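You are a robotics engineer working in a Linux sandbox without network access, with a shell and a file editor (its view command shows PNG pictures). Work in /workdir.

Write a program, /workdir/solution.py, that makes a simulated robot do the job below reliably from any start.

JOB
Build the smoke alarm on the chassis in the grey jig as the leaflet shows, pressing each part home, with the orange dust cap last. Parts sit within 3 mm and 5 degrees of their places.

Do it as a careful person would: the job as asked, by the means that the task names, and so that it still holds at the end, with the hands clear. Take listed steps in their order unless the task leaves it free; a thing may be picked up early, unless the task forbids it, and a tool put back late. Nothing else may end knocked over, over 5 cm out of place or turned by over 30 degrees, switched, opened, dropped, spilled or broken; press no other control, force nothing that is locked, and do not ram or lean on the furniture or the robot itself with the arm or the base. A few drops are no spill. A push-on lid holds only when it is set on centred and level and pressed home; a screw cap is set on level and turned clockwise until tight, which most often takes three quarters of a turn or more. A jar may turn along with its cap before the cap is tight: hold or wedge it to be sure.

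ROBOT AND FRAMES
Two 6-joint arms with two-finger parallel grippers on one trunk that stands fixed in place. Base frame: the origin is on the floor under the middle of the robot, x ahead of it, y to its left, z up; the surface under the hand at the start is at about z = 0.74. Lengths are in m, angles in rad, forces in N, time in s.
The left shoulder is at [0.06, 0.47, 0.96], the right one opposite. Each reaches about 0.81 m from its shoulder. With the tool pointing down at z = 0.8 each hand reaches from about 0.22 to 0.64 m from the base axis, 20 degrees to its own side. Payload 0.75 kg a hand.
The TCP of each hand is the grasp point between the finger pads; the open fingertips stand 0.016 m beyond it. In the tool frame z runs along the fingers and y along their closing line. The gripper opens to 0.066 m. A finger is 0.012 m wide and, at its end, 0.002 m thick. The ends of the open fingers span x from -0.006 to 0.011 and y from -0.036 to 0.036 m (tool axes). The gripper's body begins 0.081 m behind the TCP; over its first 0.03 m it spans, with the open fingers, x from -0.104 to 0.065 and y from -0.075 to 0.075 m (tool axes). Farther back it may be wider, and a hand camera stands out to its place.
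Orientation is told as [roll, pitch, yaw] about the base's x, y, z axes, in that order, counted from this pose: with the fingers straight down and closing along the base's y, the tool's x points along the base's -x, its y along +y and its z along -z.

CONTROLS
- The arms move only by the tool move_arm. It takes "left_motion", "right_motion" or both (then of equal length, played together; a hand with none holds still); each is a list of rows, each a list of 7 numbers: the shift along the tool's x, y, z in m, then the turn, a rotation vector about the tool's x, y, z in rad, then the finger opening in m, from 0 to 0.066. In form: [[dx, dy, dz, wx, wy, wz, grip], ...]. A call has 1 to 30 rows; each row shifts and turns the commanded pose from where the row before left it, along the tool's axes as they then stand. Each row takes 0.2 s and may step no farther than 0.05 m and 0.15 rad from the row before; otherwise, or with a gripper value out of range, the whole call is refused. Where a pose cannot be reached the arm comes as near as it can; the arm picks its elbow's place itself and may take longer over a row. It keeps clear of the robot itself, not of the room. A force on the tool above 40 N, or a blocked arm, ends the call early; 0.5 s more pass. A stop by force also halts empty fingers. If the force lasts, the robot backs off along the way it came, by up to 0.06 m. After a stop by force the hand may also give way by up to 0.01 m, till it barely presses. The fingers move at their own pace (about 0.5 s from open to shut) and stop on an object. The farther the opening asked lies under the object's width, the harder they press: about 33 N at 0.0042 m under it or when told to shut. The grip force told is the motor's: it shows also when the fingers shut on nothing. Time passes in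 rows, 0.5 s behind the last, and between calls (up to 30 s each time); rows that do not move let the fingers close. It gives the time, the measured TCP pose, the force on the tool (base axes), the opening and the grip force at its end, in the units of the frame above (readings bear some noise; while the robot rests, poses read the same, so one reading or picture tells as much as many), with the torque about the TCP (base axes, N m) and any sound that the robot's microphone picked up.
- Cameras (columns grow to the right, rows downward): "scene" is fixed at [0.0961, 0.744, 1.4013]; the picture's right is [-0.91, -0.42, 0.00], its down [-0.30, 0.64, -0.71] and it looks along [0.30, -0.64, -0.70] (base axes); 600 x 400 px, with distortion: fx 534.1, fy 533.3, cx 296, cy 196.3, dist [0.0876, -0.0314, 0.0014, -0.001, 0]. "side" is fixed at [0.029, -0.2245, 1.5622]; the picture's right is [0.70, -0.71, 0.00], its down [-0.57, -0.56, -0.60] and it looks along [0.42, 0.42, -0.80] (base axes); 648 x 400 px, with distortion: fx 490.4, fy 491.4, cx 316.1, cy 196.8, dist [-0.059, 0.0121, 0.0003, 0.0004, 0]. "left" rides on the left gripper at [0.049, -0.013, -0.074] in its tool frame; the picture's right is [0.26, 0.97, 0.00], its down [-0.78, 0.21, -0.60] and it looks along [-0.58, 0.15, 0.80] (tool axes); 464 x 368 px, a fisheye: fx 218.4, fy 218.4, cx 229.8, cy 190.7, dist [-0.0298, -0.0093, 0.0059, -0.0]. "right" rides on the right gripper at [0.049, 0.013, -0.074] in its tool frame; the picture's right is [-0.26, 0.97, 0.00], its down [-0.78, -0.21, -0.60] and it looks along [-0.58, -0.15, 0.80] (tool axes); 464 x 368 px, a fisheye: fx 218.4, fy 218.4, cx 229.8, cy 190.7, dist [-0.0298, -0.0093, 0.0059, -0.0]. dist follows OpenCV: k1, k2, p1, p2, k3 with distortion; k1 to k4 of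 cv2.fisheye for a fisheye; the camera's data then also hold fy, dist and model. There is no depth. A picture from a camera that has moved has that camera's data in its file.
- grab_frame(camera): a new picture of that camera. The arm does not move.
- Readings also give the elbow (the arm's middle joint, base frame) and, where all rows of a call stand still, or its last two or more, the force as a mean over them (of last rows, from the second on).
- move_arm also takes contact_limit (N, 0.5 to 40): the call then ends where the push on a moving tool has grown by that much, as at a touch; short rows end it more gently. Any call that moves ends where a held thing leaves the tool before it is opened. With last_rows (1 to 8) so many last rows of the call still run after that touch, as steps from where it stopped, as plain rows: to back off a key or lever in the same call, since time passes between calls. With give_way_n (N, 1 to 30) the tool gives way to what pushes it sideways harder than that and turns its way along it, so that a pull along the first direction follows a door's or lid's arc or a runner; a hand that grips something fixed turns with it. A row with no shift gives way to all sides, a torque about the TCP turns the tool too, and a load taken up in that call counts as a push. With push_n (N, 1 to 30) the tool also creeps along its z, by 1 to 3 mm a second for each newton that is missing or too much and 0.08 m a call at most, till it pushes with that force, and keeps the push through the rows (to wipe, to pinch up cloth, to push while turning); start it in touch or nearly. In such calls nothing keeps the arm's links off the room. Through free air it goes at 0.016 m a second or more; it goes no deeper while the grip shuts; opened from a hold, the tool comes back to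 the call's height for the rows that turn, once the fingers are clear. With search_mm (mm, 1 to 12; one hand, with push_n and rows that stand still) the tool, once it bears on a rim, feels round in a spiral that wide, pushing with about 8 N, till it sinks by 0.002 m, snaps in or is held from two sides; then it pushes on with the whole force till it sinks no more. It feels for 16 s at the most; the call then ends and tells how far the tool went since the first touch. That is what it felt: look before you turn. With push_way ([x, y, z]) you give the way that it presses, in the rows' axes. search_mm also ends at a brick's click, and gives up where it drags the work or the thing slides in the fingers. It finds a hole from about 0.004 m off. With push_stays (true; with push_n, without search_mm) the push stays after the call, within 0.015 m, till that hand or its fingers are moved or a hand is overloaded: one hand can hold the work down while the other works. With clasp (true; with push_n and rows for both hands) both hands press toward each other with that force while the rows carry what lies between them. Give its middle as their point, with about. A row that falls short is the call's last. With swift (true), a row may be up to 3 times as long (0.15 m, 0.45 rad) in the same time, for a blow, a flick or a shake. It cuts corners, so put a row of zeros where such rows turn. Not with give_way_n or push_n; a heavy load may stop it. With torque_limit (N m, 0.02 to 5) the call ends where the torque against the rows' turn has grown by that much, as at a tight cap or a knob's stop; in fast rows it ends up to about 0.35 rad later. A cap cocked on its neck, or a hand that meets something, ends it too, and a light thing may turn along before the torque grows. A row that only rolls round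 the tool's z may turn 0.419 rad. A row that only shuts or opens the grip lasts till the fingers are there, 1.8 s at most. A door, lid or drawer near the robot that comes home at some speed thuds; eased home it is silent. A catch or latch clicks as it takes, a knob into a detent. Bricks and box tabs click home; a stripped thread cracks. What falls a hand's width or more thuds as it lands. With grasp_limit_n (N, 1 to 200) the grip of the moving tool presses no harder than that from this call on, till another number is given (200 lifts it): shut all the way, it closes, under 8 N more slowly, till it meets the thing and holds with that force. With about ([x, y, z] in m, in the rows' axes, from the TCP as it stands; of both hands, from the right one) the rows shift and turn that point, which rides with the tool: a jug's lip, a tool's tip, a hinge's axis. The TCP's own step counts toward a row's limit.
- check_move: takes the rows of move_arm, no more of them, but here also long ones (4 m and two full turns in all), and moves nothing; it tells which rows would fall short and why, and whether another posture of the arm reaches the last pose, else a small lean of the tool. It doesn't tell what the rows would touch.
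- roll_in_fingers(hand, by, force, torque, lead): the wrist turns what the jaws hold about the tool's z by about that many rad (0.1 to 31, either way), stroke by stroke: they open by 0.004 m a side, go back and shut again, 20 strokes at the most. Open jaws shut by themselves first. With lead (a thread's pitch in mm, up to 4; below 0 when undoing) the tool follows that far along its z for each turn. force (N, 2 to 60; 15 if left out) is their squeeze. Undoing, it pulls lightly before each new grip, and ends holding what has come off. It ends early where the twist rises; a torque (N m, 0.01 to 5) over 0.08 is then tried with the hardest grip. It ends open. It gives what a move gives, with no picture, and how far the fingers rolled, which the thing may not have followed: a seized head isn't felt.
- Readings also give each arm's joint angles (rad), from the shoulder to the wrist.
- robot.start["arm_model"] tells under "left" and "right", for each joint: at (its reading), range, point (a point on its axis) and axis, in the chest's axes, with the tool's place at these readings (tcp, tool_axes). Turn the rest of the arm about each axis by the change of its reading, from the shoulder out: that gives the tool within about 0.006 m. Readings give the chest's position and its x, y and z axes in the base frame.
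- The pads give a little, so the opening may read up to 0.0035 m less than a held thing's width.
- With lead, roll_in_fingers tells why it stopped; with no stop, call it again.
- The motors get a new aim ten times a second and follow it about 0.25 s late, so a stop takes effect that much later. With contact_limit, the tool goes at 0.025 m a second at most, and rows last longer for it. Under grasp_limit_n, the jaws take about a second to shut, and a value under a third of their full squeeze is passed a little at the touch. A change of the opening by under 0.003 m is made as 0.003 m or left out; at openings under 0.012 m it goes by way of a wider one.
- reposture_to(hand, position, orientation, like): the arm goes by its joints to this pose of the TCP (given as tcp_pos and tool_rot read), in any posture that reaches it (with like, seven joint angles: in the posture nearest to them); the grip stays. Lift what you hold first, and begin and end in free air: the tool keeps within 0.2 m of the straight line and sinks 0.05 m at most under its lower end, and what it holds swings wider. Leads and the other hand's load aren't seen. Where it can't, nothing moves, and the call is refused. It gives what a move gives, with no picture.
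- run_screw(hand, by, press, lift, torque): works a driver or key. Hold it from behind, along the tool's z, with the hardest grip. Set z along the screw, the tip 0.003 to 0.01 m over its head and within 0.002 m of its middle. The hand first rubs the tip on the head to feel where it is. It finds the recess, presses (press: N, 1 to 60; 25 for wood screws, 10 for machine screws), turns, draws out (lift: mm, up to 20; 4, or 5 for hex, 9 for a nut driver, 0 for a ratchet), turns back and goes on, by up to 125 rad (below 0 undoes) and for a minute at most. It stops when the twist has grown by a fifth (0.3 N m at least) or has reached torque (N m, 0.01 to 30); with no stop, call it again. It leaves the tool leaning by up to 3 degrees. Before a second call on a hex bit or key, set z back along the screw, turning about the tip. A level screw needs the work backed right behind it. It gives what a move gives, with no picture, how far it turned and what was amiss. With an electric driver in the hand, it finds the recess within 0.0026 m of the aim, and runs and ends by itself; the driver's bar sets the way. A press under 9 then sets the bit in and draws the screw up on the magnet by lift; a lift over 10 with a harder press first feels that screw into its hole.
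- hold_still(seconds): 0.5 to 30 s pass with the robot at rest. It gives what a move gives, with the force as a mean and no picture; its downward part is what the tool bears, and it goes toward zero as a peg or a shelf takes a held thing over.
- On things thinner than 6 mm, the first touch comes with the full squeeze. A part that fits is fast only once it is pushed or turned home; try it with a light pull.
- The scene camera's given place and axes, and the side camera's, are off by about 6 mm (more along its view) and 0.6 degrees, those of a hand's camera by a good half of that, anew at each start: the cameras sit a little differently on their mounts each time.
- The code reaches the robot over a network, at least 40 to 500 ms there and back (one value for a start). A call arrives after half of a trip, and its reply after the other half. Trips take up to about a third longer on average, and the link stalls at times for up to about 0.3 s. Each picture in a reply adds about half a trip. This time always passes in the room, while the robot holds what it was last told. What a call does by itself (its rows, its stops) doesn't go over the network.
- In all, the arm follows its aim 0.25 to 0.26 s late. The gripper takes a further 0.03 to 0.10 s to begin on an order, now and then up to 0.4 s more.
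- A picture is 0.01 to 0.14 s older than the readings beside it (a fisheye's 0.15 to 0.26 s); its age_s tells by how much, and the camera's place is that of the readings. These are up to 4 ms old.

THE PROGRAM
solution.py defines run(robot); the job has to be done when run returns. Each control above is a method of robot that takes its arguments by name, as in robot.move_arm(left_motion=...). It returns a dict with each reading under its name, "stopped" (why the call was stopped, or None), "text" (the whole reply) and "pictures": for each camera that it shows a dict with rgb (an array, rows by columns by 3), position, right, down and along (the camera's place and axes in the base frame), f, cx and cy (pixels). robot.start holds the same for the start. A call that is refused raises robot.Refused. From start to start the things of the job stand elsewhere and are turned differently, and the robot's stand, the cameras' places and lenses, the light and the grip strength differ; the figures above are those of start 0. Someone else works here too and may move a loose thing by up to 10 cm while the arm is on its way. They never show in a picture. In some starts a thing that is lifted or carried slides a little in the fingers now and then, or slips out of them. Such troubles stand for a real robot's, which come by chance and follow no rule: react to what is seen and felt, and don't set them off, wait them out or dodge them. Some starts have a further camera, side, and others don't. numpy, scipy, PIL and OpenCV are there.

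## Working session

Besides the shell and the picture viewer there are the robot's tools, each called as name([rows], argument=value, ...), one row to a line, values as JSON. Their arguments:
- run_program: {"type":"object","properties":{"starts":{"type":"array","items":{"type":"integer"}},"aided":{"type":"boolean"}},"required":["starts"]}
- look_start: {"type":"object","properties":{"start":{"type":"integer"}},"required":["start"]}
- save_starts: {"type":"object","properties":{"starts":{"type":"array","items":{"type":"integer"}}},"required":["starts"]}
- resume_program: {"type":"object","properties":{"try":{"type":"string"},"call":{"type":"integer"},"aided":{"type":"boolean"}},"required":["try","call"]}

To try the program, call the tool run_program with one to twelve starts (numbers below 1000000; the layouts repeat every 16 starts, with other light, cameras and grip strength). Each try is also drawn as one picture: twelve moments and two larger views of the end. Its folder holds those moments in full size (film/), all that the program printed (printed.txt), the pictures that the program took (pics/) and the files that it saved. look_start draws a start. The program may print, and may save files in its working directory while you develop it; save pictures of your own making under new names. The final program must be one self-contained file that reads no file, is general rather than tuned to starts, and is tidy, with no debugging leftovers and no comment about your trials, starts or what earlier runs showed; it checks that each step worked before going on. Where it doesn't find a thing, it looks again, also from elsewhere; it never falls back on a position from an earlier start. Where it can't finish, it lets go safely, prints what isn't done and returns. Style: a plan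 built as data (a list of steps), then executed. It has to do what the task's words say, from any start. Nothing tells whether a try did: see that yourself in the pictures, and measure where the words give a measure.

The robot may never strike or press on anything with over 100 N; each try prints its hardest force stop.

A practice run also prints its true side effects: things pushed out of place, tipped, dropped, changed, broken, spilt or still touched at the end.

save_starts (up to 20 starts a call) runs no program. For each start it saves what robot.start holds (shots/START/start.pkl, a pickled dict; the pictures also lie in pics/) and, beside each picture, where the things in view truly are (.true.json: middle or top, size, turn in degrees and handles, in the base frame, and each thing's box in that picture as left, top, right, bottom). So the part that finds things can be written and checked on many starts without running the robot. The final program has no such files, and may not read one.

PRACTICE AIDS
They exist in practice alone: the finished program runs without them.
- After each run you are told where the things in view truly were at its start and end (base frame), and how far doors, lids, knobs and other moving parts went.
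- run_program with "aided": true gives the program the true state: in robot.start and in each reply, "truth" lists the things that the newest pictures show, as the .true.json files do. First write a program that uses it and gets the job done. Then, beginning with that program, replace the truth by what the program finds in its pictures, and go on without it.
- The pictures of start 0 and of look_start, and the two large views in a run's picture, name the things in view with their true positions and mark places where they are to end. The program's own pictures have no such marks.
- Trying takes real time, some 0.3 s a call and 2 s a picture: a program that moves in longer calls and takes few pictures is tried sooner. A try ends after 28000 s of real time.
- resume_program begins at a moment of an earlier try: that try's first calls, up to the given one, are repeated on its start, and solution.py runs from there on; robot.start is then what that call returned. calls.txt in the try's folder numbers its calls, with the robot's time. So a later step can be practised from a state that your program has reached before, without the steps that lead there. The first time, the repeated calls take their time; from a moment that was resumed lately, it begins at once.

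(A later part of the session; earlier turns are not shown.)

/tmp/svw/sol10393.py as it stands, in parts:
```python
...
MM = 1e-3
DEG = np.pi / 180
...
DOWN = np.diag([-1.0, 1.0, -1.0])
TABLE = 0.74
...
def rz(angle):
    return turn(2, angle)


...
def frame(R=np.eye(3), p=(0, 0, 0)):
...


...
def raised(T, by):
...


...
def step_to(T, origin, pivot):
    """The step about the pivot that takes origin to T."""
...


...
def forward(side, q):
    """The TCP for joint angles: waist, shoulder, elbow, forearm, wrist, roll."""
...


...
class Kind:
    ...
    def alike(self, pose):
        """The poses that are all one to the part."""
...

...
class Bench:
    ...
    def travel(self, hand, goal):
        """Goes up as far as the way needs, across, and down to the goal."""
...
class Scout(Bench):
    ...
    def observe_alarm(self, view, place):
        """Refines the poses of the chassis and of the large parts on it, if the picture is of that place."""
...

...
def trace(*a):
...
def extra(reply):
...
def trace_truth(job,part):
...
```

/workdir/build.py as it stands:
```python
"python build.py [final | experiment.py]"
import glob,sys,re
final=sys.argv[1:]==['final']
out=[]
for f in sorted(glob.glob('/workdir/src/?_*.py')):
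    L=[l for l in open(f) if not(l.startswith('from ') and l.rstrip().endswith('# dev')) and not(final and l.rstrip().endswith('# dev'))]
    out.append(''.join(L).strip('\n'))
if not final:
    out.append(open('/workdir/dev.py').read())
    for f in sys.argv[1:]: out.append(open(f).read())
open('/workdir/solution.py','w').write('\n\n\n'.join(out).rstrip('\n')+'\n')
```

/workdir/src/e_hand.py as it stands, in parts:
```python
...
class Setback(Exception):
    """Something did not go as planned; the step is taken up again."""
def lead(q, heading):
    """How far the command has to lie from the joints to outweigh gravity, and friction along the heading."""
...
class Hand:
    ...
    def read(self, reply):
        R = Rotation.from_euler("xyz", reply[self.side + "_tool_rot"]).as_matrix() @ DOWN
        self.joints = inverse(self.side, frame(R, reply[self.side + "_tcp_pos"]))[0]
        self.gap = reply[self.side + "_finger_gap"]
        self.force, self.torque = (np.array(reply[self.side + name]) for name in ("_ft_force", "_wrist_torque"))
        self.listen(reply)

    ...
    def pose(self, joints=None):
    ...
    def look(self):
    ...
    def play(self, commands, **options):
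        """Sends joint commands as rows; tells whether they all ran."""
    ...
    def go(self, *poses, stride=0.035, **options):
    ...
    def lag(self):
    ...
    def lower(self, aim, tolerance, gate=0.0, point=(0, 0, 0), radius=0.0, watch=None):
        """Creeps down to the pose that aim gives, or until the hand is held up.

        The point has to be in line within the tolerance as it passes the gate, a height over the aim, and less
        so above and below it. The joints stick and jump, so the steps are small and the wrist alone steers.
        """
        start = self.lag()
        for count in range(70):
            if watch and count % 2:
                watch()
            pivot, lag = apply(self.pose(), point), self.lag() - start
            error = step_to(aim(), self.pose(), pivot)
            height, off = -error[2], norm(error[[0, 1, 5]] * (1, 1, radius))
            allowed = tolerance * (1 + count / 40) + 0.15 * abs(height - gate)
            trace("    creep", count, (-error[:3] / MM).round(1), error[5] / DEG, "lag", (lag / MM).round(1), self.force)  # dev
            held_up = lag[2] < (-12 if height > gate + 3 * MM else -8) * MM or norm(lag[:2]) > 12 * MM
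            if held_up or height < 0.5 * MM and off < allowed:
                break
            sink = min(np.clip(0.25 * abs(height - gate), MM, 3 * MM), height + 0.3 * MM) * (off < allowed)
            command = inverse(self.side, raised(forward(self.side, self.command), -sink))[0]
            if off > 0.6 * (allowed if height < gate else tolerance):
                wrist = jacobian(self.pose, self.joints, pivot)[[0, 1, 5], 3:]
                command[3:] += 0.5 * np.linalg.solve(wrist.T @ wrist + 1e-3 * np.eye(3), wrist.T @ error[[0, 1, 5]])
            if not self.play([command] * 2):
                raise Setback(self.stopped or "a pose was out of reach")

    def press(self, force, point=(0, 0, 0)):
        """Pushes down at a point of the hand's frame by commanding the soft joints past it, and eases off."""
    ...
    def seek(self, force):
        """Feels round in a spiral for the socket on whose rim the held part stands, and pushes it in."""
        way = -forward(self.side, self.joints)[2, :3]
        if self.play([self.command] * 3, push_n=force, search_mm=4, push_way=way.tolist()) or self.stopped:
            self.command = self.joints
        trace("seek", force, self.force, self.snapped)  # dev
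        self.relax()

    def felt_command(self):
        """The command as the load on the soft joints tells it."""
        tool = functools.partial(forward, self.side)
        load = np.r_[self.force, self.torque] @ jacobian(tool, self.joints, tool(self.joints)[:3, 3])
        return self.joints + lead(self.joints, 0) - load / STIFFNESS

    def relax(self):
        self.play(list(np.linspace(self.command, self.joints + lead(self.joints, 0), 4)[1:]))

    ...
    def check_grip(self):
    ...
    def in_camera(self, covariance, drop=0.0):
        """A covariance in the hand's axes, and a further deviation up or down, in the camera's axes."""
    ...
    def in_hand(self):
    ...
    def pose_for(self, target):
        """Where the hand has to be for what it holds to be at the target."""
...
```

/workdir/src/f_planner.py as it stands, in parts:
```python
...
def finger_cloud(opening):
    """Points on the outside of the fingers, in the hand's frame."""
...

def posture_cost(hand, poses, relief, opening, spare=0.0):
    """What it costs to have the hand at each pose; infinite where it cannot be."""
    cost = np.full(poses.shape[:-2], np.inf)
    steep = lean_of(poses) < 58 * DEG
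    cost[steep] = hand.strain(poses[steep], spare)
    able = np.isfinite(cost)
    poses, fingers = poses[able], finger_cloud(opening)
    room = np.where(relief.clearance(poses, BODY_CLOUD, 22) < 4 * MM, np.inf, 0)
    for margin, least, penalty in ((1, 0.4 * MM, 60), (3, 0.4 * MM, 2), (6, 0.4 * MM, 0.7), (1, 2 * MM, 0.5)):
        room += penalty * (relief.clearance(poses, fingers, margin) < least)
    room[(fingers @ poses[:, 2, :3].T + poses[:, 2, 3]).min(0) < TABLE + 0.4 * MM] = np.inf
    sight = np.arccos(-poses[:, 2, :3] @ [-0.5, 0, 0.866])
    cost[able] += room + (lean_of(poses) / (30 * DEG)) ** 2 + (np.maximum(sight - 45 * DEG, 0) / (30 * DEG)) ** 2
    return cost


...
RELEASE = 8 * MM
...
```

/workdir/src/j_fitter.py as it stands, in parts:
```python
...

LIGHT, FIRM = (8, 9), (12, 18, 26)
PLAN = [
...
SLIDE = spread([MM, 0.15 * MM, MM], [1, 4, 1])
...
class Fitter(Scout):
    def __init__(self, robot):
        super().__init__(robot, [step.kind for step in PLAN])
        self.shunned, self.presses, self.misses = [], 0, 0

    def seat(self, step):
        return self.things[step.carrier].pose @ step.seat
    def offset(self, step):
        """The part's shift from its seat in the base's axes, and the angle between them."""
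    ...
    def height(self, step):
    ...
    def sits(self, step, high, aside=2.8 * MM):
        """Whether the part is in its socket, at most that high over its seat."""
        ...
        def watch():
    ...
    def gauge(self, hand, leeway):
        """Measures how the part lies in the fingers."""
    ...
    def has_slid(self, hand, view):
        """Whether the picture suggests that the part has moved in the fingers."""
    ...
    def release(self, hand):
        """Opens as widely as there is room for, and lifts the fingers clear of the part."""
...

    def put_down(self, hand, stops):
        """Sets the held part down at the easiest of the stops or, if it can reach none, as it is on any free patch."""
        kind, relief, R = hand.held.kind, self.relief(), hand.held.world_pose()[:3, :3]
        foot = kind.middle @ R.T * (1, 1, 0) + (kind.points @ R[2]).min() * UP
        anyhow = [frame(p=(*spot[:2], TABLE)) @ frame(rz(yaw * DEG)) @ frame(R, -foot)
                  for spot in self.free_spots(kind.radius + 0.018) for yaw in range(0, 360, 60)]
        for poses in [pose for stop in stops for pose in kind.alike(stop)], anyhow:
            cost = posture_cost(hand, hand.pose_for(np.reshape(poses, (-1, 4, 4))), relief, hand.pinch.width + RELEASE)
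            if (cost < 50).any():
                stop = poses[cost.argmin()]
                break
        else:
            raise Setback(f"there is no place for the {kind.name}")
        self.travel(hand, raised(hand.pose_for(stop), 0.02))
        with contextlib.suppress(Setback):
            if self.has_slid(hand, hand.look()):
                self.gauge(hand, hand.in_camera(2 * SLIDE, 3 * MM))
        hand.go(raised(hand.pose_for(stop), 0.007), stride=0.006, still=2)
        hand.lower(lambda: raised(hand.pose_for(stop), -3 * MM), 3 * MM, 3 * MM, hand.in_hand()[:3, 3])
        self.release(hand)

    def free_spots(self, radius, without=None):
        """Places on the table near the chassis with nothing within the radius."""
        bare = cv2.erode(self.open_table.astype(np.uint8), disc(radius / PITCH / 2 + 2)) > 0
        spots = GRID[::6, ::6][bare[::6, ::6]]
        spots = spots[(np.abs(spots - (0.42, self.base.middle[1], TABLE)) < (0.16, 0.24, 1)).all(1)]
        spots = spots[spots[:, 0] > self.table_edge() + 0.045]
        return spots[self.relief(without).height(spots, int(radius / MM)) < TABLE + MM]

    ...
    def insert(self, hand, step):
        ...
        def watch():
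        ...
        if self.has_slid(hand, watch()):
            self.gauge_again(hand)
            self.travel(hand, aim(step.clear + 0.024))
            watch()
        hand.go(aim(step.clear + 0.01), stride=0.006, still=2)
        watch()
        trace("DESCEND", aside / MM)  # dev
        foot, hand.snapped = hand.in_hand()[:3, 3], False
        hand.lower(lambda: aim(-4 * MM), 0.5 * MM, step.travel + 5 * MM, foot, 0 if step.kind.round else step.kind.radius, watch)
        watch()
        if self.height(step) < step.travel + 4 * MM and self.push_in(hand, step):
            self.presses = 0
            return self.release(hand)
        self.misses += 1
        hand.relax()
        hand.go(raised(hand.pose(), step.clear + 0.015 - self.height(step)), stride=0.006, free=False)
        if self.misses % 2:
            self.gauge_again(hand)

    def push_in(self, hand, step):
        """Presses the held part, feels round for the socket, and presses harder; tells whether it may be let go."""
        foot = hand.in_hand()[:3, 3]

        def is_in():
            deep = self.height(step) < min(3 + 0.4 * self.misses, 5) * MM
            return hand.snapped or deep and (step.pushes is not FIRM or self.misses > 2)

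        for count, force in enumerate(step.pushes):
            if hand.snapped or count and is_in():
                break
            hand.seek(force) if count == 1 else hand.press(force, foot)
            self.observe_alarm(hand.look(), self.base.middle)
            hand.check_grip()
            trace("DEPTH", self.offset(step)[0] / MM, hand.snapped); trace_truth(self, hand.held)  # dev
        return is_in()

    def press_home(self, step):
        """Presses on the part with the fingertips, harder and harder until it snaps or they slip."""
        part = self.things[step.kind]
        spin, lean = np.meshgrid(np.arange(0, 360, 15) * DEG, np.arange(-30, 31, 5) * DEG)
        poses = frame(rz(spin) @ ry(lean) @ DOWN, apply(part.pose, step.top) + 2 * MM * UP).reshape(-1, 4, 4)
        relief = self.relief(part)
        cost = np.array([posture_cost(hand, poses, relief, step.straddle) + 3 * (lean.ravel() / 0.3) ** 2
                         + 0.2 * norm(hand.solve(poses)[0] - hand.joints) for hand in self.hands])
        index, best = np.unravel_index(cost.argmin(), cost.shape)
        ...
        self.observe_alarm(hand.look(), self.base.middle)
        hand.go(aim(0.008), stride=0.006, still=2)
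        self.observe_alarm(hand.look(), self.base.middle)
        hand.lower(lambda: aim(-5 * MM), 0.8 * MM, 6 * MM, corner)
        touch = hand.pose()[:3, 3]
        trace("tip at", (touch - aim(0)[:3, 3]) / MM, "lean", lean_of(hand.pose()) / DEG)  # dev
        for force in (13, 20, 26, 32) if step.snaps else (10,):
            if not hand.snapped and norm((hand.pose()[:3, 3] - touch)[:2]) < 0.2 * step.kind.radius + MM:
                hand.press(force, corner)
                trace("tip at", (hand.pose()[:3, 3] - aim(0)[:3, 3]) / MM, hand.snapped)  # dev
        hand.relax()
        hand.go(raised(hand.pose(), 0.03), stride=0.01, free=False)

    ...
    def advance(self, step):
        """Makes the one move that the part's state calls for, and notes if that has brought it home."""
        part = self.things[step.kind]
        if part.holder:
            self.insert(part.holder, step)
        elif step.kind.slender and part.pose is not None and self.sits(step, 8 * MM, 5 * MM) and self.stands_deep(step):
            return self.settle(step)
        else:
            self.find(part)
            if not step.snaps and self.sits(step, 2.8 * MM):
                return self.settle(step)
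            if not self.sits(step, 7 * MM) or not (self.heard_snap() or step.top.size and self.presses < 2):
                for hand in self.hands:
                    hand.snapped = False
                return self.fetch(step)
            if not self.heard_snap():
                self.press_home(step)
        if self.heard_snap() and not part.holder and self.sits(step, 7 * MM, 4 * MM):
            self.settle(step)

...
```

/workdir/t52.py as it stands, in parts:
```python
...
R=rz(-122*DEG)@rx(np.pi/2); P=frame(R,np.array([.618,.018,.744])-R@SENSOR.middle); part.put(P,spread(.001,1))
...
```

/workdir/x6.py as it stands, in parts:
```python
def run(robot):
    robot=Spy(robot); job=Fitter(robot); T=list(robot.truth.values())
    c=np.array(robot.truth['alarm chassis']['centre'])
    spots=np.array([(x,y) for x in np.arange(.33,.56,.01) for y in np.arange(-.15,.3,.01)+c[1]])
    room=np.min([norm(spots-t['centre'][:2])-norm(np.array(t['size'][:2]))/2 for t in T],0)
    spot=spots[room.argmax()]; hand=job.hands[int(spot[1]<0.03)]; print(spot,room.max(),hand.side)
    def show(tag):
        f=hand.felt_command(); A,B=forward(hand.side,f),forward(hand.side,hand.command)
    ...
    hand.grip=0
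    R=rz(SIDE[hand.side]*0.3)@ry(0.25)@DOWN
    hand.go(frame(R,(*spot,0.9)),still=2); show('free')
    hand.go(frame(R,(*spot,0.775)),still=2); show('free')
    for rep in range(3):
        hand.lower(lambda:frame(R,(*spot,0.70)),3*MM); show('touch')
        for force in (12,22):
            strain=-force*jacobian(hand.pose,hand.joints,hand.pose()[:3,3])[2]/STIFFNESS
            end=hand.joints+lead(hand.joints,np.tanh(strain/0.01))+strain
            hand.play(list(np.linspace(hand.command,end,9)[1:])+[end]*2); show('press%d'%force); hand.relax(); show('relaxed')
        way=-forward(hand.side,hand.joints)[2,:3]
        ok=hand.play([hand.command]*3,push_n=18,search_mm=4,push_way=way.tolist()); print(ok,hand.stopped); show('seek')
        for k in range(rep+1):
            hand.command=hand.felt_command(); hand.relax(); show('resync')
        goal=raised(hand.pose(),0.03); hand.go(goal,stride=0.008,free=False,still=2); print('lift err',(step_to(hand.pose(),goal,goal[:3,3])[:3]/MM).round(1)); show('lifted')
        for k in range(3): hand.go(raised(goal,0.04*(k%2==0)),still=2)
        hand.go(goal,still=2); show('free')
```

run_program(starts=[32,34,36], aided=true)

```text
start 32: the program ran to its end; ended at 173 s after 85 calls; force stops 0; side effects: none; picture: runs/027_start32/film.png
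truly, at the start (base frame, m): insect screen middle [0.487, -0.067, 0.755], turned -20.0 degrees; test plunger middle [0.561, 0.25, 0.756], turned -94.0 degrees; red light pipe middle [0.418, -0.073, 0.761], turned 90.0 degrees; small circuit board middle [0.339, 0.327, 0.761], turned -125.0 degrees; blue light emitter middle [0.64, 0.128, 0.744], turned -4.0 degrees; yellow light sensor middle [0.617, 0.016, 0.744], turned -122.0 degrees; lithium cell middle [0.413, 0.134, 0.748], turned 162.0 degrees; brass horn middle [0.352, 0.065, 0.747], turned 142.0 degrees; smoke chamber middle [0.319, 0.134, 0.753], turned -5.0 degrees; alarm cover middle [0.559, 0.332, 0.764], turned -91.0 degrees; orange dust cap middle [0.451, 0.286, 0.75], turned -119.0 degrees; pink parts holder middle [0.448, -0.042, 0.747], turned -90.0 degrees; red tape gun middle [0.474, 0.512, 0.769], turned 5.0 degrees; pink board rest middle [0.316, 0.306, 0.747], turned -94.0 degrees; alarm chassis middle [0.52, 0.14, 0.758], turned -90.0 degrees; alarm leaflet middle [0.771, 0.139, 0.873], turned -89.0 degrees
truly, at the end (base frame, m): insect screen middle [0.487, -0.067, 0.755], turned -20.0 degrees; test plunger middle [0.561, 0.25, 0.756], turned -94.0 degrees; red light pipe middle [0.418, -0.073, 0.761], turned 90.0 degrees; small circuit board middle [0.339, 0.327, 0.761], turned -125.0 degrees; blue light emitter middle [0.64, 0.128, 0.744], turned -4.0 degrees; yellow light sensor middle [0.617, 0.016, 0.744], turned -122.0 degrees; lithium cell middle [0.413, 0.134, 0.748], turned 162.0 degrees; brass horn middle [0.352, 0.065, 0.747], turned 142.0 degrees; smoke chamber middle [0.319, 0.134, 0.753], turned -5.0 degrees; alarm cover middle [0.559, 0.332, 0.764], turned -91.0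 degrees; orange dust cap middle [0.451, 0.286, 0.75], turned -119.0 degrees; pink board rest middle [0.316, 0.306, 0.747], turned -94.0 degrees; alarm chassis middle [0.52, 0.14, 0.758], turned -90.0 degrees; pink parts holder middle [0.448, -0.042, 0.747], turned -90.0 degrees; red tape gun middle [0.474, 0.512, 0.769], turned 5.0 degrees; alarm leaflet middle [0.771, 0.139, 0.873], turned -89.0 degrees
-53.  -1.] dx [  6.8 -10.    1.7] lag [  1.   -3.5 -12.3]
press12 F [-0.6 -0.8 19.3] [0.02 0.19 0.03] dq [ 8. -2.  3. 30. -9.  5.] dx [ 5.6  6.1 -0.3] lag [-0.2  3.3 -7.1]
relaxed F [ 0.  -0.2  2. ] [ 0.02 -0.03  0.04] dq [ 0.  3.  2.  5. -1.  6.] dx [-0.5  1.5 -1.7] lag [ 5.2 -3.8  8.7]
press22 F [-2.  -1.1 28.8] [0.04 0.2  0.14] dq [ 14.  -5.   3.  57. -17.  11.] dx [11.4 10.   0.8] lag [ -3.5   7.6 -15.5]
relaxed F [-0.4 -0.9  2.2] [ 0.04 -0.01  0.05] dq [ 7.  4.  1. 18.  0.  7.] dx [ 2.6  5.7 -2. ] lag [ 5.3 -3.7  8.7]
True None
seek F [-1.5  3.  13.6] [ 0.   -0.12  0.07] dq [-21.  -5.  53. -15. -85.   1.] dx [ -9.5  -5.8 -10. ] lag [ 7.7 -3.6  9. ]
resync F [-2.2  2.1  2.1] [-0.12 -0.08 -0.02] dq [ -2.   3.  -5.   3.  12. -10.] dx [-0.9  0.4 -0. ] lag [ 8.1 -7.6  8.3]
resync F [-1.  -0.2  1.3] [-0.06 -0.03  0.02] dq [10.  1.  1. 18. 10. -0.] dx [ 2.5  7.2 -0.5] lag [ 6.1 -6.8  8.1]
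lift err [-3.4  4.7 -2.5]
lifted F [ 1.  -1.9 -3.3] [-0.05  0.01 -0.04] dq [13. 15.  9. 21. 27. -4.] dx [-3.5 13.8 -7.2] lag [  9.9 -10.9  17.4]
free F [ 1.  -1.   1.8] [0.06 0.03 0.04] dq [ 4. -8. -4.  8.  8. -0.] dx [3.  1.6 4.3] lag [-0.  -2.5  2.3]
touch F [-8.9  7.9 30.5] [ 0.2   0.24 -0.04] dq [  1.  -9.  -0.   3. -58.  -2.] dx [11.4 -7.4  3.1] lag [ -0.1  -4.2 -12.3]
press12 F [-2.9  0.1 19. ] [-0.02  0.03  0.17] dq [ 13.  -3.  -1.  41. -15.  18.] dx [10.2  6.9  1. ] lag [-1.3  3.1 -6.9]
relaxed F [-2.1  0.6  0.3] [-0.04 -0.07  0.05] dq [ 8. -1. -4. 14. -5. 10.] dx [5.5 2.8 1. ] lag [ 5.2 -4.4  8.4]
press22 F [-2.1 -1.  27.6] [0.03 0.13 0.17] dq [ 17.  -4.  -2.  52. -12.  18.] dx [12.1  9.5  1.5] lag [ -6.4   6.8 -14.9]
relaxed F [-2.6  1.5  0.9] [-0.03 -0.08  0.02] dq [  4.  -1.  -5.   2. -12.   8.] dx [ 5. -1.  1.] lag [ 5.2 -3.8  8.5]
True None
seek F [-0.2  2.7 11.1] [-0.03 -0.17  0.08] dq [-24.  -6.  49. -23. -65.  -2.] dx [-12.6  -6.7  -8.1] lag [ 6.6 -4.7  8.4]
resync F [-0.1 -2.4  2.8] [-0.15 -0.05 -0.01] dq [19.  8.  2. 46. 18. -4.] dx [ 4.4 15.4 -3.4] lag [ 4.6 -5.3  8.5]
resync F [-2.5  1.9 -0.1] [0.06 0.05 0.  ] dq [  0.  -2.  -7. -27. -17.  -2.] dx [ 2.9 -7.2  2.1] lag [ 7.6 -0.7  8.7]
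resync F [1.6 0.2 0.6] [-0.03 -0.1   0.  ] dq [-14.   1.   4. -17.  21.   0.] dx [-10.   -3.2  -0.8] lag [ 7.6 -4.6  8.1]
lift err [-4.3  3.2 -2.8]
lifted F [ 0.3 -1.4 -2.8] [-0.07 -0.06 -0.1 ] dq [ 7. 15.  8.  8. 21. -6.] dx [-5.3  9.4 -7.7] lag [12.3 -7.5 17.7]
free F [ 1.1 -0.5  2.2] [0.11 0.05 0.06] dq [-8. -9. -3. -1.  5.  4.] dx [-1.  -3.8  4.2] lag [ 2.2 -0.   2.2]

start 34: the program ran to its end; ended at 180 s after 83 calls; force stops 0; side effects: none; picture: runs/027_start34/film.png
truly, at the start (base frame, m): insect screen middle [0.321, -0.105, 0.755], turned -165.0 degrees; test plunger middle [0.6, -0.211, 0.756], turned -39.0 degrees; red light pipe middle [0.351, -0.184, 0.761], turned 87.0 degrees; small circuit board middle [0.348, 0.013, 0.747], turned 161.0 degrees; blue light emitter middle [0.403, -0.221, 0.749], turned -12.0 degrees; yellow light sensor middle [0.601, 0.069, 0.744], turned -77.0 degrees; lithium cell middle [0.585, -0.072, 0.748], turned -30.0 degrees; brass horn middle [0.595, -0.145, 0.747], turned -63.0 degrees; smoke chamber middle [0.272, -0.161, 0.759], turned 160.0 degrees; alarm cover middle [0.454, 0.165, 0.764], turned -171.0 degrees; orange dust cap middle [0.345, 0.149, 0.75], turned 109.0 degrees; pink board rest middle [0.275, 0.12, 0.747], turned -90.0 degrees; alarm chassis middle [0.47, -0.01, 0.758], turned -90.0 degrees; pink parts holder middle [0.382, -0.154, 0.747], turned -93.0 degrees; red tape gun middle [0.424, 0.362, 0.769], turned 5.0 degrees; alarm leaflet middle [0.732, 0.021, 0.873], turned -93.0 degrees
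truly, at the end (base frame, m): insect screen middle [0.321, -0.105, 0.755], turned -165.0 degrees; test plunger middle [0.6, -0.211, 0.756], turned -39.0 degrees; red light pipe middle [0.351, -0.184, 0.761], turned 87.0 degrees; small circuit board middle [0.348, 0.013, 0.747], turned 161.0 degrees; blue light emitter middle [0.403, -0.221, 0.749], turned -12.0 degrees; yellow light sensor middle [0.601, 0.069, 0.744], turned -77.0 degrees; lithium cell middle [0.585, -0.072, 0.748], turned -30.0 degrees; brass horn middle [0.595, -0.145, 0.747], turned -63.0 degrees; smoke chamber middle [0.272, -0.161, 0.759], turned 160.0 degrees; alarm cover middle [0.454, 0.165, 0.764], turned -171.0 degrees; orange dust cap middle [0.345, 0.149, 0.75], turned 109.0 degrees; red tape gun middle [0.424, 0.362, 0.769], turned 5.0 degrees; alarm chassis middle [0.47, -0.01, 0.758], turned -90.0 degrees; alarm leaflet middle [0.732, 0.021, 0.873], turned -93.0 degrees; pink parts holder middle [0.382, -0.154, 0.747], turned -93.0 degrees; pink board rest middle [0.275, 0.12, 0.747], turned -90.0 degrees
 -9.2]
press12 F [ 2.4 -2.2 16.5] [0.04 0.14 0.  ] dq [10.  0. -3. 21. 19. -0.] dx [1.7 9.9 1.3] lag [ -3.6   3.4 -13.4]
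relaxed F [ 1.  -0.3  0.1] [0.03 0.05 0.  ] dq [-3.  3. -6. -3.  6. -0.] dx [-1.1 -1.8  0.2] lag [ 4.7 -2.6 13.3]
press22 F [ 3.3 -1.9 25.1] [ 0.05  0.11 -0.04] dq [ 1. -5.  5.  4. 12. -3.] dx [-1.7  2.4  1.9] lag [-10.3   7.3 -27.2]
relaxed F [-8.8  3.7  0.5] [ 0.01 -0.06 -0.02] dq [ 11.  -9. -13.  13. -44.  -3.] dx [16.6  1.2  8.5] lag [ 5.7 -2.9 11.8]
True None
seek F [-6.   3.1 10.6] [ 0.   -0.15  0.03] dq [  -1.  -32.  103.   -2. -134.    8.] dx [  2.6  -2.3 -11.5] lag [ 5.2 -2.4 14.2]
resync F [-0.5 -1.2  2.4] [-0.11 -0.04 -0.06] dq [ 18.   7.   0.  34.  39. -15.] dx [-0.7 19.  -3.7] lag [11.8 -6.7 13.8]
resync F [-10.3   4.8   0.7] [ 0.06 -0.11  0.02] dq [ -2.  -6. -18. -25. -50.   4.] dx [ 11.7 -13.    8.6] lag [12.1  7.1 12.7]
lift err [-2.  -0.6 -5.5]
lifted F [ 2.8 -2.3 -3.5] [ 0.   -0.04 -0.02] dq [ -5.  26.  -6. -20.  30.   5.] dx [-10.6  -2.  -12.5] lag [15.7  6.9 29.3]
free F [-3.6  2.   1.2] [-0.04  0.08  0.04] dq [ -6. -16.  -8.   5. -22.   4.] dx [ 6.7 -6.6 10.7] lag [4.2 1.9 4.1]
touch F [-6.5  2.9 21.6] [ 0.24  0.43 -0.02] dq [  2.   1.   6.  -2. -22.  -1.] dx [ 2.4 -0.4 -2.4] lag [ 5.4  0.2 -9.4]
press12 F [ 0.8 -0.4 17.9] [0.16 0.16 0.02] dq [-1. -1. -1. -8.  2.  2.] dx [-0.9 -1.7  0.7] lag [ -5.6   1.4 -13.5]
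relaxed F [-9.3  5.2  1.3] [-0.02 -0.07  0.  ] dq [ -3.  -5. -29.  -1. -42.  -2.] dx [ 14.6 -10.4  11. ] lag [ 3.6 -2.2  9.2]
press22 F [ 3.5 -1.1 24.2] [ 0.16 -0.02 -0.01] dq [ -6.   1.   1. -31.  12.   3.] dx [-7.2 -6.7 -0.5] lag [-12.8   3.6 -23.8]
relaxed F [-8.8  4.8  0.9] [ 0.   -0.06 -0.04] dq [ -1.  -5. -22.  -3. -44.  -4.] dx [13.7 -8.7  9.3] lag [ 4.6 -2.5 11.2]
True None
seek F [ 1.5 -3.7 11.3] [0.   0.08 0.08] dq [ 32.  -9.  89.  48. -67.  38.] dx [  2.4  29.3 -19.1] lag [ 4.3 -2.4 14.3]
resync F [-3.3  2.8  0.6] [ 0.06  0.02 -0.12] dq [-19.  -2. -17. -66. -26. -31.] dx [ -1.7 -25.5   6.5] lag [ 8.9 11.  10.7]
resync F [ 5.5 -3.5  0.3] [-0.03  0.06  0.11] dq [ 4.  6. 18. 37. 41. 17.] dx [-8.4 15.2 -8.1] lag [ 7.2 -9.2 16.8]
resync F [-5.4  3.   1.4] [ 0.04 -0.02 -0.05] dq [  2.  -2. -18. -19. -51.  -5.] dx [12.6 -9.7  6.7] lag [ 0.7  1.9 10.8]
lift err [ 5.5 -2.4  0.5]
lifted F [ 0.9  0.2 -3.7] [-0.03 -0.02 -0.06] dq [ -5.   5.   4. -24. -26.  -8.] dx [-0.8 -8.4 -3.9] lag [ 4.  -0.5 23.9]
free F [ 1.5 -0.5  2.2] [0.02 0.05 0.  ] dq [ 0. -9. -2. -8.  6. -5.] dx [-0.1 -1.5  5.6] lag [ 0.6 -2.3  4.3]

start 36: the program ran to its end; ended at 185 s after 83 calls; force stops 0; side effects: none; picture: runs/027_start36/film.png
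truly, at the start (base frame, m): insect screen middle [0.611, -0.17, 0.749], turned -157.0 degrees; test plunger middle [0.395, 0.201, 0.756], turned -142.0 degrees; red light pipe middle [0.41, -0.246, 0.761], turned 90.0 degrees; small circuit board middle [0.343, 0.007, 0.755], turned -76.0 degrees; blue light emitter middle [0.309, -0.1, 0.744], turned 30.0 degrees; yellow light sensor middle [0.409, -0.127, 0.744], turned 142.0 degrees; lithium cell middle [0.543, -0.232, 0.754], turned -13.0 degrees; brass horn middle [0.553, 0.058, 0.747], turned 96.0 degrees; smoke chamber middle [0.604, 0.15, 0.753], turned 23.0 degrees; alarm cover middle [0.505, 0.164, 0.764], turned -89.0 degrees; orange dust cap middle [0.442, 0.051, 0.75], turned 82.0 degrees; pink parts holder middle [0.44, -0.215, 0.747], turned -90.0 degrees; pink board rest middle [0.329, 0.068, 0.747], turned -86.0 degrees; alarm chassis middle [0.52, -0.06, 0.758], turned -90.0 degrees; standby battery middle [0.575, -0.57, 0.771], turned -88.0 degrees; red tape gun middle [0.474, 0.312, 0.769], turned 5.0 degrees
truly, at the end (base frame, m): insect screen middle [0.611, -0.17, 0.749], turned -157.0 degrees; test plunger middle [0.395, 0.201, 0.756], turned -142.0 degrees; red light pipe middle [0.41, -0.246, 0.761], turned 90.0 degrees; small circuit board middle [0.343, 0.007, 0.755], turned -76.0 degrees; blue light emitter middle [0.309, -0.1, 0.744], turned 30.0 degrees; yellow light sensor middle [0.409, -0.127, 0.744], turned 142.0 degrees; lithium cell middle [0.543, -0.232, 0.754], turned -13.0 degrees; brass horn middle [0.553, 0.058, 0.747], turned 96.0 degrees; smoke chamber middle [0.604, 0.15, 0.753], turned 23.0 degrees; alarm cover middle [0.505, 0.164, 0.764], turned -89.0 degrees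; orange dust cap middle [0.442, 0.051, 0.75], turned 82.0 degrees; pink board rest middle [0.329, 0.068, 0.747], turned -86.0 degrees; red tape gun middle [0.474, 0.312, 0.769], turned 5.0 degrees; pink parts holder middle [0.44, -0.215, 0.747], turned -90.0 degrees; alarm chassis middle [0.52, -0.06, 0.758], turned -90.0 degrees; brown shipping carton right bottom flap middle [0.338, 0.54, 0.745], turned to -0.0 degrees (shut 90.0, open 0.0)
truly, parts that move: brown shipping carton right bottom flap turns from 90 (shut) to 0 (open) degrees: -0 at the start, -0 to -0 on the way, -0 at the end
2 -9.9  0.4] lag [ 1.8 -2.7 -9.7]
press12 F [-2.6  1.6 14.5] [-0.11  0.    0.04] dq [  2. -12.  -3.  28. -17.   0.] dx [ 8.7 -1.3  4.9] lag [ 0.   3.8 -7. ]
relaxed F [ 2.  -2.3  0. ] [ 0.   -0.1  -0.03] dq [ 1.  3.  5. -4. 19. -2.] dx [-4.7  4.4 -1.7] lag [ 4.4 -4.5  8.7]
press22 F [ 0.9 -1.  28.5] [0.05 0.15 0.11] dq [-8. -4.  8. 23. -3.  8.] dx [-1.   1.6  0.1] lag [ -3.    8.6 -15.3]
relaxed F [ 0.1  0.1 -0.2] [ 0.04  0.03 -0.01] dq [-2.  0. -1. -0.  1. -4.] dx [-0.5 -1.1  0.3] lag [ 4.4 -4.7  8.7]
True None
seek F [ 5.7 -6.5  8.5] [-0.04  0.02  0.09] dq [ -3.   3.  56.  21. -13.  15.] dx [-12.7  17.  -12.1] lag [ 3.9 -3.8  9. ]
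resync F [ 0.6  0.6 -1.3] [-0.04 -0.09 -0.01] dq [ -3.  -5.   5. -35. -17. -11.] dx [-3.  -6.4  1.1] lag [ 2.9 -2.3  8.6]
resync F [-2.2  1.9 -0.9] [ 0.01  0.03 -0.01] dq [  8.  -4.  -7.  17. -33.   2.] dx [11.5 -3.4  2.8] lag [-1.1 -4.4  8.8]
lift err [ 5.6 -0.9  2.3]
lifted F [ 1.3 -1.9 -3.4] [ 0.05 -0.03  0.04] dq [  8.   0.   9.  16. -10.  10.] dx [ 3.3  5.1 -2.2] lag [ 0.2 -6.8 12.9]
free F [0.6 0.3 2.4] [ 0.1   0.01 -0.02] dq [ -1.  -7.  -6. -12.   1.  -7.] dx [ 0.7 -4.   4.2] lag [-1.1 -2.7  2.8]
touch F [-10.4  13.9  33.8] [ 0.2   0.14 -0.02] dq [ -9.  -8.  -6. -15. -80.  -5.] dx [ 10.2 -18.2   4.1] lag [  0.8  -3.8 -11.9]
press12 F [-1.   0.4 18.5] [0.06 0.09 0.06] dq [  2.  -4.   1.  17. -10.   6.] dx [3.9 0.7 0.9] lag [-0.6  4.1 -6.9]
relaxed F [-0.3  0.4  0.5] [-0.05 -0.02 -0.04] dq [ 0.  1. -0. -2. -2. -4.] dx [ 0.1 -0.4 -0.2] lag [ 4.4 -4.5  8.6]
press22 F [-2.7  0.8 30.8] [0.12 0.12 0.09] dq [  9.  -1.  -2.  35. -20.   9.] dx [9.9 2.6 0.1] lag [ -4.1   9.6 -15.1]
relaxed F [-2.5  2.4  1.4] [0.   0.05 0.01] dq [  2.  -1.  -5.   5. -20.   0.] dx [ 5.5 -3.4  1. ] lag [ 4.5 -4.5  8.6]
True None
seek F [-6.   1.9 11.6] [ 0.1   0.21 -0.03] dq [ 35.  12.   1.  47. -47.  29.] dx [20.4 10.6 -6.1] lag [ 4.2 -4.4  8.6]
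resync F [-1.8  2.1  0.6] [-0.05 -0.05 -0.06] dq [-12.  -0.  -4. -54.  17. -15.] dx [-10.7  -8.3   1.9] lag [17.8  0.   7.6]
resync F [0.6 1.  0.6] [-0.07 -0.01  0.09] dq [-14.   1.  -1.  -3.   9.   6.] dx [-5.9 -2.7 -0.1] lag [ 5.1 -5.9  8.3]
resync F [-2.6  2.3  0.7] [-0.06 -0.01 -0.03] dq [  8.  -2.  -4.  12. -13.  -4.] dx [7.2 0.2 1.3] lag [ 3.3 -7.3  8.3]
lift err [ 0.4  3.4 -1.2]
lifted F [-0.3 -0.8 -2.9] [-0.03 -0.01  0.06] dq [11.  9.  6. 22.  6.  2.] dx [ 2.3  9.3 -5.4] lag [  5.2 -10.5  15.8]
free F [-0.2 -1.3  2.6] [0.08 0.02 0.02] dq [14. -8. -1. 21.  1.  1.] dx [7.7 4.9 3.3] lag [-0.2 -3.   2.6]
```

```bash
cd /workdir && python - <<'E'
s=open('x6.py').read()
a=s.index("        for force in (12,22):"); b=s.index("        way=")
s=s[:a]+"        hand.relax(); show('relaxed')\n"+s[b:]
a=s.index("        for k in range(rep+1):"); b=s.index("        goal=raised")
s=s[:a]+'''        q=hand.joints+lead(hand.joints,0); T=forward(hand.side,q); before=hand.pose(); like=robot.hold_still(seconds=0.5); t0=like['time_s']
        try:
            r=robot.reposture_to(hand=hand.side,position=T[:3,3].tolist(),orientation=Rotation.from_matrix(T[:3,:3]@DOWN.T).as_euler('xyz').tolist(),**({'like':list(like[hand.side+'_joint angles'])} if rep else {}))
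            hand.read(r); hand.command=q; print('rep',round(r['time_s']-t0,1),extra(r)[:150],(step_to(hand.pose(),before,before[:3,3])[:3]/MM).round(1),hand.force)
        except robot.Refused as e: print('refused',e)
'''+s[b:]
s=s.replace("; show('touch')","").replace("; show('lifted')","").replace("; show('free')","").replace("; show('relaxed')","").replace("; show('seek')","; print(hand.force)")
open('x6.py','w').write(s)
E
python build.py x0.py x6.py
```

```text
(no output)
```

run_program(starts=[34,36], aided=true)

```text
start 34: the program ran to its end; ended at 157 s after 74 calls; force stops 0; side effects: none; picture: runs/028_start34/film.png
truly, at the start (base frame, m): insect screen middle [0.321, -0.105, 0.755], turned -165.0 degrees; test plunger middle [0.6, -0.211, 0.756], turned -39.0 degrees; red light pipe middle [0.351, -0.184, 0.761], turned 87.0 degrees; small circuit board middle [0.348, 0.013, 0.747], turned 161.0 degrees; blue light emitter middle [0.403, -0.221, 0.749], turned -12.0 degrees; yellow light sensor middle [0.601, 0.069, 0.744], turned -77.0 degrees; lithium cell middle [0.585, -0.072, 0.748], turned -30.0 degrees; brass horn middle [0.595, -0.145, 0.747], turned -63.0 degrees; smoke chamber middle [0.272, -0.161, 0.759], turned 160.0 degrees; alarm cover middle [0.454, 0.165, 0.764], turned -171.0 degrees; orange dust cap middle [0.345, 0.149, 0.75], turned 109.0 degrees; pink board rest middle [0.275, 0.12, 0.747], turned -90.0 degrees; alarm chassis middle [0.47, -0.01, 0.758], turned -90.0 degrees; pink parts holder middle [0.382, -0.154, 0.747], turned -93.0 degrees; red tape gun middle [0.424, 0.362, 0.769], turned 5.0 degrees; alarm leaflet middle [0.732, 0.021, 0.873], turned -93.0 degrees
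truly, at the end (base frame, m): insect screen middle [0.321, -0.105, 0.755], turned -165.0 degrees; test plunger middle [0.6, -0.211, 0.756], turned -39.0 degrees; red light pipe middle [0.351, -0.184, 0.761], turned 87.0 degrees; small circuit board middle [0.348, 0.013, 0.747], turned 161.0 degrees; blue light emitter middle [0.403, -0.221, 0.749], turned -12.0 degrees; yellow light sensor middle [0.601, 0.069, 0.744], turned -77.0 degrees; lithium cell middle [0.585, -0.072, 0.748], turned -30.0 degrees; brass horn middle [0.595, -0.145, 0.747], turned -63.0 degrees; smoke chamber middle [0.272, -0.161, 0.759], turned 160.0 degrees; alarm cover middle [0.454, 0.165, 0.764], turned -171.0 degrees; orange dust cap middle [0.345, 0.149, 0.75], turned 109.0 degrees; red tape gun middle [0.424, 0.362, 0.769], turned 5.0 degrees; alarm chassis middle [0.47, -0.01, 0.758], turned -90.0 degrees; alarm leaflet middle [0.732, 0.021, 0.873], turned -93.0 degrees; pink parts holder middle [0.382, -0.154, 0.747], turned -93.0 degrees; pink board rest middle [0.275, 0.12, 0.747], turned -90.0 degrees
[0.55 0.21] 0.03127240328272324 left
False None
[-13.9   6.5  10.8]
rep 1.1  [-0.1  0.   0.1] [ 2.7 -2.   2.7]
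lift err [-1.   0.8 -4.8]
False None
[10.7 -5.4 10.2]
rep 1.1  [-0.   0.7  1.9] [-8.7  4.1  1.1]
lift err [-1.9  0.5 -3.3]
True None
[11.8 -4.4  9.6]
rep 1.0  [-0.1 -0.   0. ] [ 3.  -0.1  0.7]
lift err [-1.3  1.  -3.6]

start 36: the program ran to its end; ended at 161 s after 74 calls; force stops 0; side effects: none; picture: runs/028_start36/film.png
truly, at the start (base frame, m): insect screen middle [0.611, -0.17, 0.749], turned -157.0 degrees; test plunger middle [0.395, 0.201, 0.756], turned -142.0 degrees; red light pipe middle [0.41, -0.246, 0.761], turned 90.0 degrees; small circuit board middle [0.343, 0.007, 0.755], turned -76.0 degrees; blue light emitter middle [0.309, -0.1, 0.744], turned 30.0 degrees; yellow light sensor middle [0.409, -0.127, 0.744], turned 142.0 degrees; lithium cell middle [0.543, -0.232, 0.754], turned -13.0 degrees; brass horn middle [0.553, 0.058, 0.747], turned 96.0 degrees; smoke chamber middle [0.604, 0.15, 0.753], turned 23.0 degrees; alarm cover middle [0.505, 0.164, 0.764], turned -89.0 degrees; orange dust cap middle [0.442, 0.051, 0.75], turned 82.0 degrees; pink parts holder middle [0.44, -0.215, 0.747], turned -90.0 degrees; pink board rest middle [0.329, 0.068, 0.747], turned -86.0 degrees; alarm chassis middle [0.52, -0.06, 0.758], turned -90.0 degrees; standby battery middle [0.575, -0.57, 0.771], turned -88.0 degrees; red tape gun middle [0.474, 0.312, 0.769], turned 5.0 degrees
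truly, at the end (base frame, m): insect screen middle [0.611, -0.17, 0.749], turned -157.0 degrees; test plunger middle [0.395, 0.201, 0.756], turned -142.0 degrees; red light pipe middle [0.41, -0.246, 0.761], turned 90.0 degrees; small circuit board middle [0.343, 0.007, 0.755], turned -76.0 degrees; blue light emitter middle [0.309, -0.1, 0.744], turned 30.0 degrees; yellow light sensor middle [0.409, -0.127, 0.744], turned 142.0 degrees; lithium cell middle [0.543, -0.232, 0.754], turned -13.0 degrees; brass horn middle [0.553, 0.058, 0.747], turned 96.0 degrees; smoke chamber middle [0.604, 0.15, 0.753], turned 23.0 degrees; alarm cover middle [0.505, 0.164, 0.764], turned -89.0 degrees; orange dust cap middle [0.442, 0.051, 0.75], turned 82.0 degrees; pink board rest middle [0.329, 0.068, 0.747], turned -86.0 degrees; red tape gun middle [0.474, 0.312, 0.769], turned 5.0 degrees; pink parts holder middle [0.44, -0.215, 0.747], turned -90.0 degrees; alarm chassis middle [0.52, -0.06, 0.758], turned -90.0 degrees; standby battery middle [0.575, -0.57, 0.771], turned -88.0 degrees
truly, parts that move: brown shipping carton right bottom flap turns from 90 (shut) to 0 (open) degrees: -0 at the start, -0 to -0 on the way, -0 at the end
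[0.33 0.16] 0.03815378655074703 left
True None
[ 5.4 -2.2  9.2]
rep 1.1  [-0.8  0.5  0.1] [-1.8  0.4 -0.1]
lift err [-0.6  1.3 -3.3]
True None
[ 7.1 -2.9 10.5]
rep 1.1  [-0.5  0.1 -0.2] [-0.2 -0.7  1. ]
lift err [-0.4  0.8 -1.8]
True None
[ 1.8 -4.   9.1]
rep 1.1  [-0.3  0.1  0.1] [-2.4  1.5 -0.1]
lift err [-0.2  0.5 -0.7]
```

```bash
cd /workdir && cp -r src src_bak_0730 && python - <<'E'
def sub(p,*pairs):
    s=open(p).read()
    for a,b in pairs:
        assert s.count(a)==1,(p,a,s.count(a))
        s=s.replace(a,b)
    open(p,'w').write(s)
s=open('src/e_hand.py').read()
a=s.index("    def felt_command"); b=s.index("    def relax(self)")
open('src/e_hand.py','w').write(s[:a]+s[b:])
sub('src/e_hand.py',
('''        self.force, self.torque = (np.array(reply[self.side + name]) for name in ("_ft_force", "_wrist_torque"))
''','''        self.force, self.posture = np.array(reply[self.side + "_ft_force"]), list(reply[self.side + "_joint angles"])
'''),
('''        """Feels round in a spiral for the socket on whose rim the held part stands, and pushes it in."""
        way = -forward(self.side, self.joints)[2, :3]
        if self.play([self.command] * 3, push_n=force, search_mm=4, push_way=way.tolist()) or self.stopped:
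            self.command = self.joints
        trace("seek", force, self.force, self.snapped)  # dev
        self.relax()
''','''        """Feels round in a spiral for the socket on whose rim the held part stands, and pushes it in.

        The spiral leaves the command at an unknown place, so the arm is then told anew to be where it is.
        """
        way = -forward(self.side, self.joints)[2, :3]
        self.play([self.command] * 3, push_n=force, search_mm=4, push_way=way.tolist())
        trace("seek", force, self.force, self.snapped)  # dev
        self.command = self.joints + lead(self.joints, 0)
        tool = forward(self.side, self.command)
        turn = Rotation.from_matrix(tool[:3, :3] @ DOWN.T).as_euler("xyz")
        with contextlib.suppress(self.robot.Refused):
            self.read(self.robot.reposture_to(hand=self.side, position=tool[:3, 3].tolist(), orientation=turn.tolist(),
                                              like=self.posture))
            trace("reposture", self.lag() / MM, self.force)  # dev
'''),
('''        start = self.lag()
        for count in range(70):
            if watch and count % 2:
                watch()
''','''        start, height = self.lag(), np.inf
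        for count in range(70):
            if watch and count % 2 and height > gate - 5 * MM:
                watch()
'''))
sub('src/j_fitter.py',
("LIGHT, FIRM = (8, 9), (12, 18, 26)","LIGHT, FIRM = (8,), (13, 20, 27)"),
('''        self.shunned, self.presses, self.misses = [], 0, 0

''','''        self.shunned, self.presses, self.misses, self.pressed_fully = [], 0, 0, False

'''),
('''        self.shunned, self.presses, self.misses = [], 0, 0
        for''','''        self.shunned, self.presses, self.misses, self.pressed_fully = [], 0, 0, False
        for'''),
('''radius, watch)
        watch()
''','''radius, watch)
        hand.relax()
        watch()
'''),
('''            self.presses = 0
''','''            self.presses, self.pressed_fully = 0, False
'''),
('''        self.misses += 1
        hand.relax()
''','''        self.misses += 1
'''),
('''                hand.press(force, corner)
''','''                hand.press(force, corner)
                self.pressed_fully |= force > 30
'''),
('''            if not step.snaps and self.sits(step, 2.8 * MM):
''','''            if (not step.snaps or self.pressed_fully and self.presses > 1) and self.sits(step, 2.8 * MM):
'''),
)
s=open('src/j_fitter.py').read()
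a=s.index("    def push_in("); b=s.index("    def press_home")
s=s[:a]+'''    def push_in(self, hand, step):
        """Presses the held part, and feels round for the socket if it stands high; tells whether it may be let go."""
        highest = ((2 if step.pushes is FIRM else 3) + 0.4 * min(self.misses, 5)) * MM

        def is_in(leeway=0.0):
            return hand.snapped or self.height(step) < highest + leeway

        def push(move, *arguments):
            move(*arguments)
            self.observe_alarm(hand.look(), self.base.middle)
            hand.check_grip()
            trace("DEPTH", self.offset(step)[0] / MM, hand.snapped); trace_truth(self, hand.held)  # dev

        for count, force in enumerate(step.pushes):
            if not hand.snapped and (count == 0 or is_in(MM)):
                push(hand.press, force, hand.in_hand()[:3, 3])
            if count == 0 and not is_in():
                push(hand.seek, 1.25 * force)
        return is_in()

'''+s[b:]
a=s.index("    def put_down("); b=s.index("    def free_spots")
s=s[:a]+'''    def put_down(self, hand, stops):
        """Sets the held part down at the easiest of the stops or, if it can reach none, on any free patch."""
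        kind, relief, opening = hand.held.kind, self.relief(), hand.pinch.width + RELEASE
        turns = [rz(yaw * DEG) @ R @ hand.in_hand()[:3, :3] for R in (hand.pose()[:3, :3], DOWN) for yaw in range(0, 360, 60)]
        anyhow = [frame(R, (*(spot - R @ kind.middle)[:2], TABLE - (kind.points @ R[2]).min()))
                  for spot in self.free_spots(kind.radius + 0.018) for R in turns]
        for poses in [pose for stop in stops for pose in kind.alike(stop)], anyhow:
            poses = hand.pose_for(np.reshape(poses, (-1, 4, 4)))
            gap = np.maximum(TABLE + MM - lowest(poses, finger_cloud(opening)), 0)
            poses[:, 2, 3] += gap
            cost = posture_cost(hand, poses, relief, opening) + (gap / (1.5 * MM)) ** 2
            if (cost < 50).any():
                pose, target = poses[cost.argmin()], poses[cost.argmin()] @ hand.in_hand()
                trace("put down", kind.name, pose[:3, 3] / MM, gap[cost.argmin()] / MM, cost.min())  # dev
                break
        else:
            raise Setback(f"there is no place for the {kind.name}")
        self.travel(hand, raised(pose, 0.02))
        with contextlib.suppress(Setback):
            if self.has_slid(hand, hand.look()):
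                self.gauge(hand, hand.in_camera(2 * SLIDE, 3 * MM))
        hand.go(raised(hand.pose_for(target), 0.007), stride=0.006, still=2)
        hand.lower(lambda: raised(hand.pose_for(target), -3 * MM), 3 * MM, 3 * MM, hand.in_hand()[:3, 3])
        self.release(hand)

'''+s[b:]
open('src/j_fitter.py','w').write(s)
sub('src/f_planner.py',
('''def posture_cost(''','''def lowest(poses, cloud):
    return (cloud @ poses[:, 2, :3].T + poses[:, 2, 3]).min(0)


def posture_cost('''),
("    room[(fingers @ poses[:, 2, :3].T + poses[:, 2, 3]).min(0) < TABLE + 0.4 * MM] = np.inf","    room[lowest(poses, fingers) < TABLE + 0.4 * MM] = np.inf"))
E
cat t52.py; cat t35.py; grep -n "gripper\|camera body\|BODY" src/b_vision.py | head
```

```text
from sv import *
job,views,ex,D=load('026_start32'); job.ground,job.open_table,job.explained,Ps=pickle.load(open('/tmp/svw/s32.pkl','rb'))
for k,t in job.things.items():
    if Ps[k.name] is not None: t.put(Ps[k.name],spread(.001,1))
job.things[BOARD].put(job.seat(PLAN[0]),spread(.001,1))
part=job.things[SENSOR]
R=rz(-122*DEG)@rx(np.pi/2); P=frame(R,np.array([.618,.018,.744])-R@SENSOR.middle); part.put(P,spread(.001,1))
job.explain([part],.024); rel=job.relief(part); h=job.hands[0]
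for tw in (-12,0,12):
  for spin in (0,180):
    for lean in (38,41,45,49):
        Q=moved(P,np.r_[0,0,0,tw*DEG*UP],part.middle); az=np.arctan2(-Q[1,2],-Q[0,2])
        Rr=rz(az)@ry(-lean*DEG)@rz(spin*DEG)@DOWN; T=frame(Rr,apply(Q,(0,-.0008,.010)))
        q,r=h.solve(T); pts=apply(T,BODY_CLOUD); cl=pts[:,2]-rel.height(pts,22)
        print(tw,spin,lean,'q',q.round(2),'%.3f'%r,'strain %.1f'%h.strain(T,.005),'body',[round(rel.clearance(T,BODY_CLOUD,m)*1e3) for m in (22,12,5)],(BODY_CLOUD[cl.argmin()]*1e3).round(),'fing %.1f'%(rel.clearance(T,finger_cloud(.028),1)*1e3))
"planner over layouts with true poses"
from sv import *
import time,tr,glob
def truth_job(lay):
    f=f'/tmp/svw/stock{lay}.pkl'; K=pickle.load(open(f if os.path.exists(f) else '/tmp/svw/stock1.pkl','rb'))
    job,views,ex,D=load(K['path'],False); TT=tr.things(lay)
    TT.setdefault('alarm chassis',dict(centre=[.47,.09,.758],yaw=-90,tilt=0))
    for k,th in job.things.items():
        t=TT[NAMES[k]]; c=np.array(t['centre']); R=rz(t['yaw']*DEG)
        if k in(SENSOR,EMITTER): R=R@rx(np.pi/2); R=R@rz(np.pi/2) if abs(c[2]-.746)<5e-4 else R
        if k is CELL: R=R@rx(-np.pi/2)
        if k is HORN and t['tilt']>80: R=R@rx(np.pi/2)
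        P=frame(R,c-R@k.middle)
        if k in(CHASSIS,HOLDER,REST): P=frame(R,[c[0],c[1],TABLE])
        th.put(P,spread(.001,1))
    if os.path.exists(f): job.ground,job.open_table=K['ground'],K['open']
    else: job.ground=bare_table(); job.open_table=GRID[...,0]>0.2
    job.explained=(job.ground[::2,::2]<TABLE+.001)&(GRID[...,0]>0.2)
    return job
if __name__=='__main__':
  lays=[int(a) for a in sys.argv[1].split(',')]
  for a in sys.argv[2:]: exec(a)
  for lay in lays:
    job=truth_job(lay); o=[]; t0=time.time()
    for step in PLAN:
        part=job.things[step.kind]; job.open_table=job.open_table|footprints([part],.014); job.explain([part],.024)
        s=part.name.split()[-1][:4]
        for n in range(5):
            down=part.nearest_rest()[0]
            stops=job.stops(part,[down,part.kind.rests[0],STANDING])
            rel=job.relief(part); T=plan_transfer(job.hands,part,job.seat(step),step.lean,stops,rel,[])
            if T is None: s+=' NONE(%d)'%len(stops); break
            P=part.pose@T.grasp; T.grasp=inv(moved(part.pose,np.r_[0,0,0,S._T.twist*DEG*UP],part.middle))@P; c=posture_cost(T.hand,P[None],rel,T.pinch.opening)[0]
            s+=' %s%d/%.0f'%(T.hand.side[0],T.pinch.axis,lean_of(P)/DEG)+('!%.0f'%c if c>9 else '')+('t%d'%S._T.twist if S._T.twist else '')
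            if T.stop is None:
                Ps=step.kind.alike(job.seat(step))@T.grasp; c=fitting_cost(T.hand,Ps,rel,T.pinch,step.lean)
                s+='>%.0f'%(lean_of(Ps[c.argmin()])/DEG)+('!%.0f'%c.min() if c.min()>9 else ''); break
            part.put(T.stop,spread(.001,1))
        part.put(job.seat(step),spread(.001,1)); part.fitted=True; o.append(s)
    print(lay,'|'.join(o),'%.0fs'%(time.time()-t0),flush=True)
```

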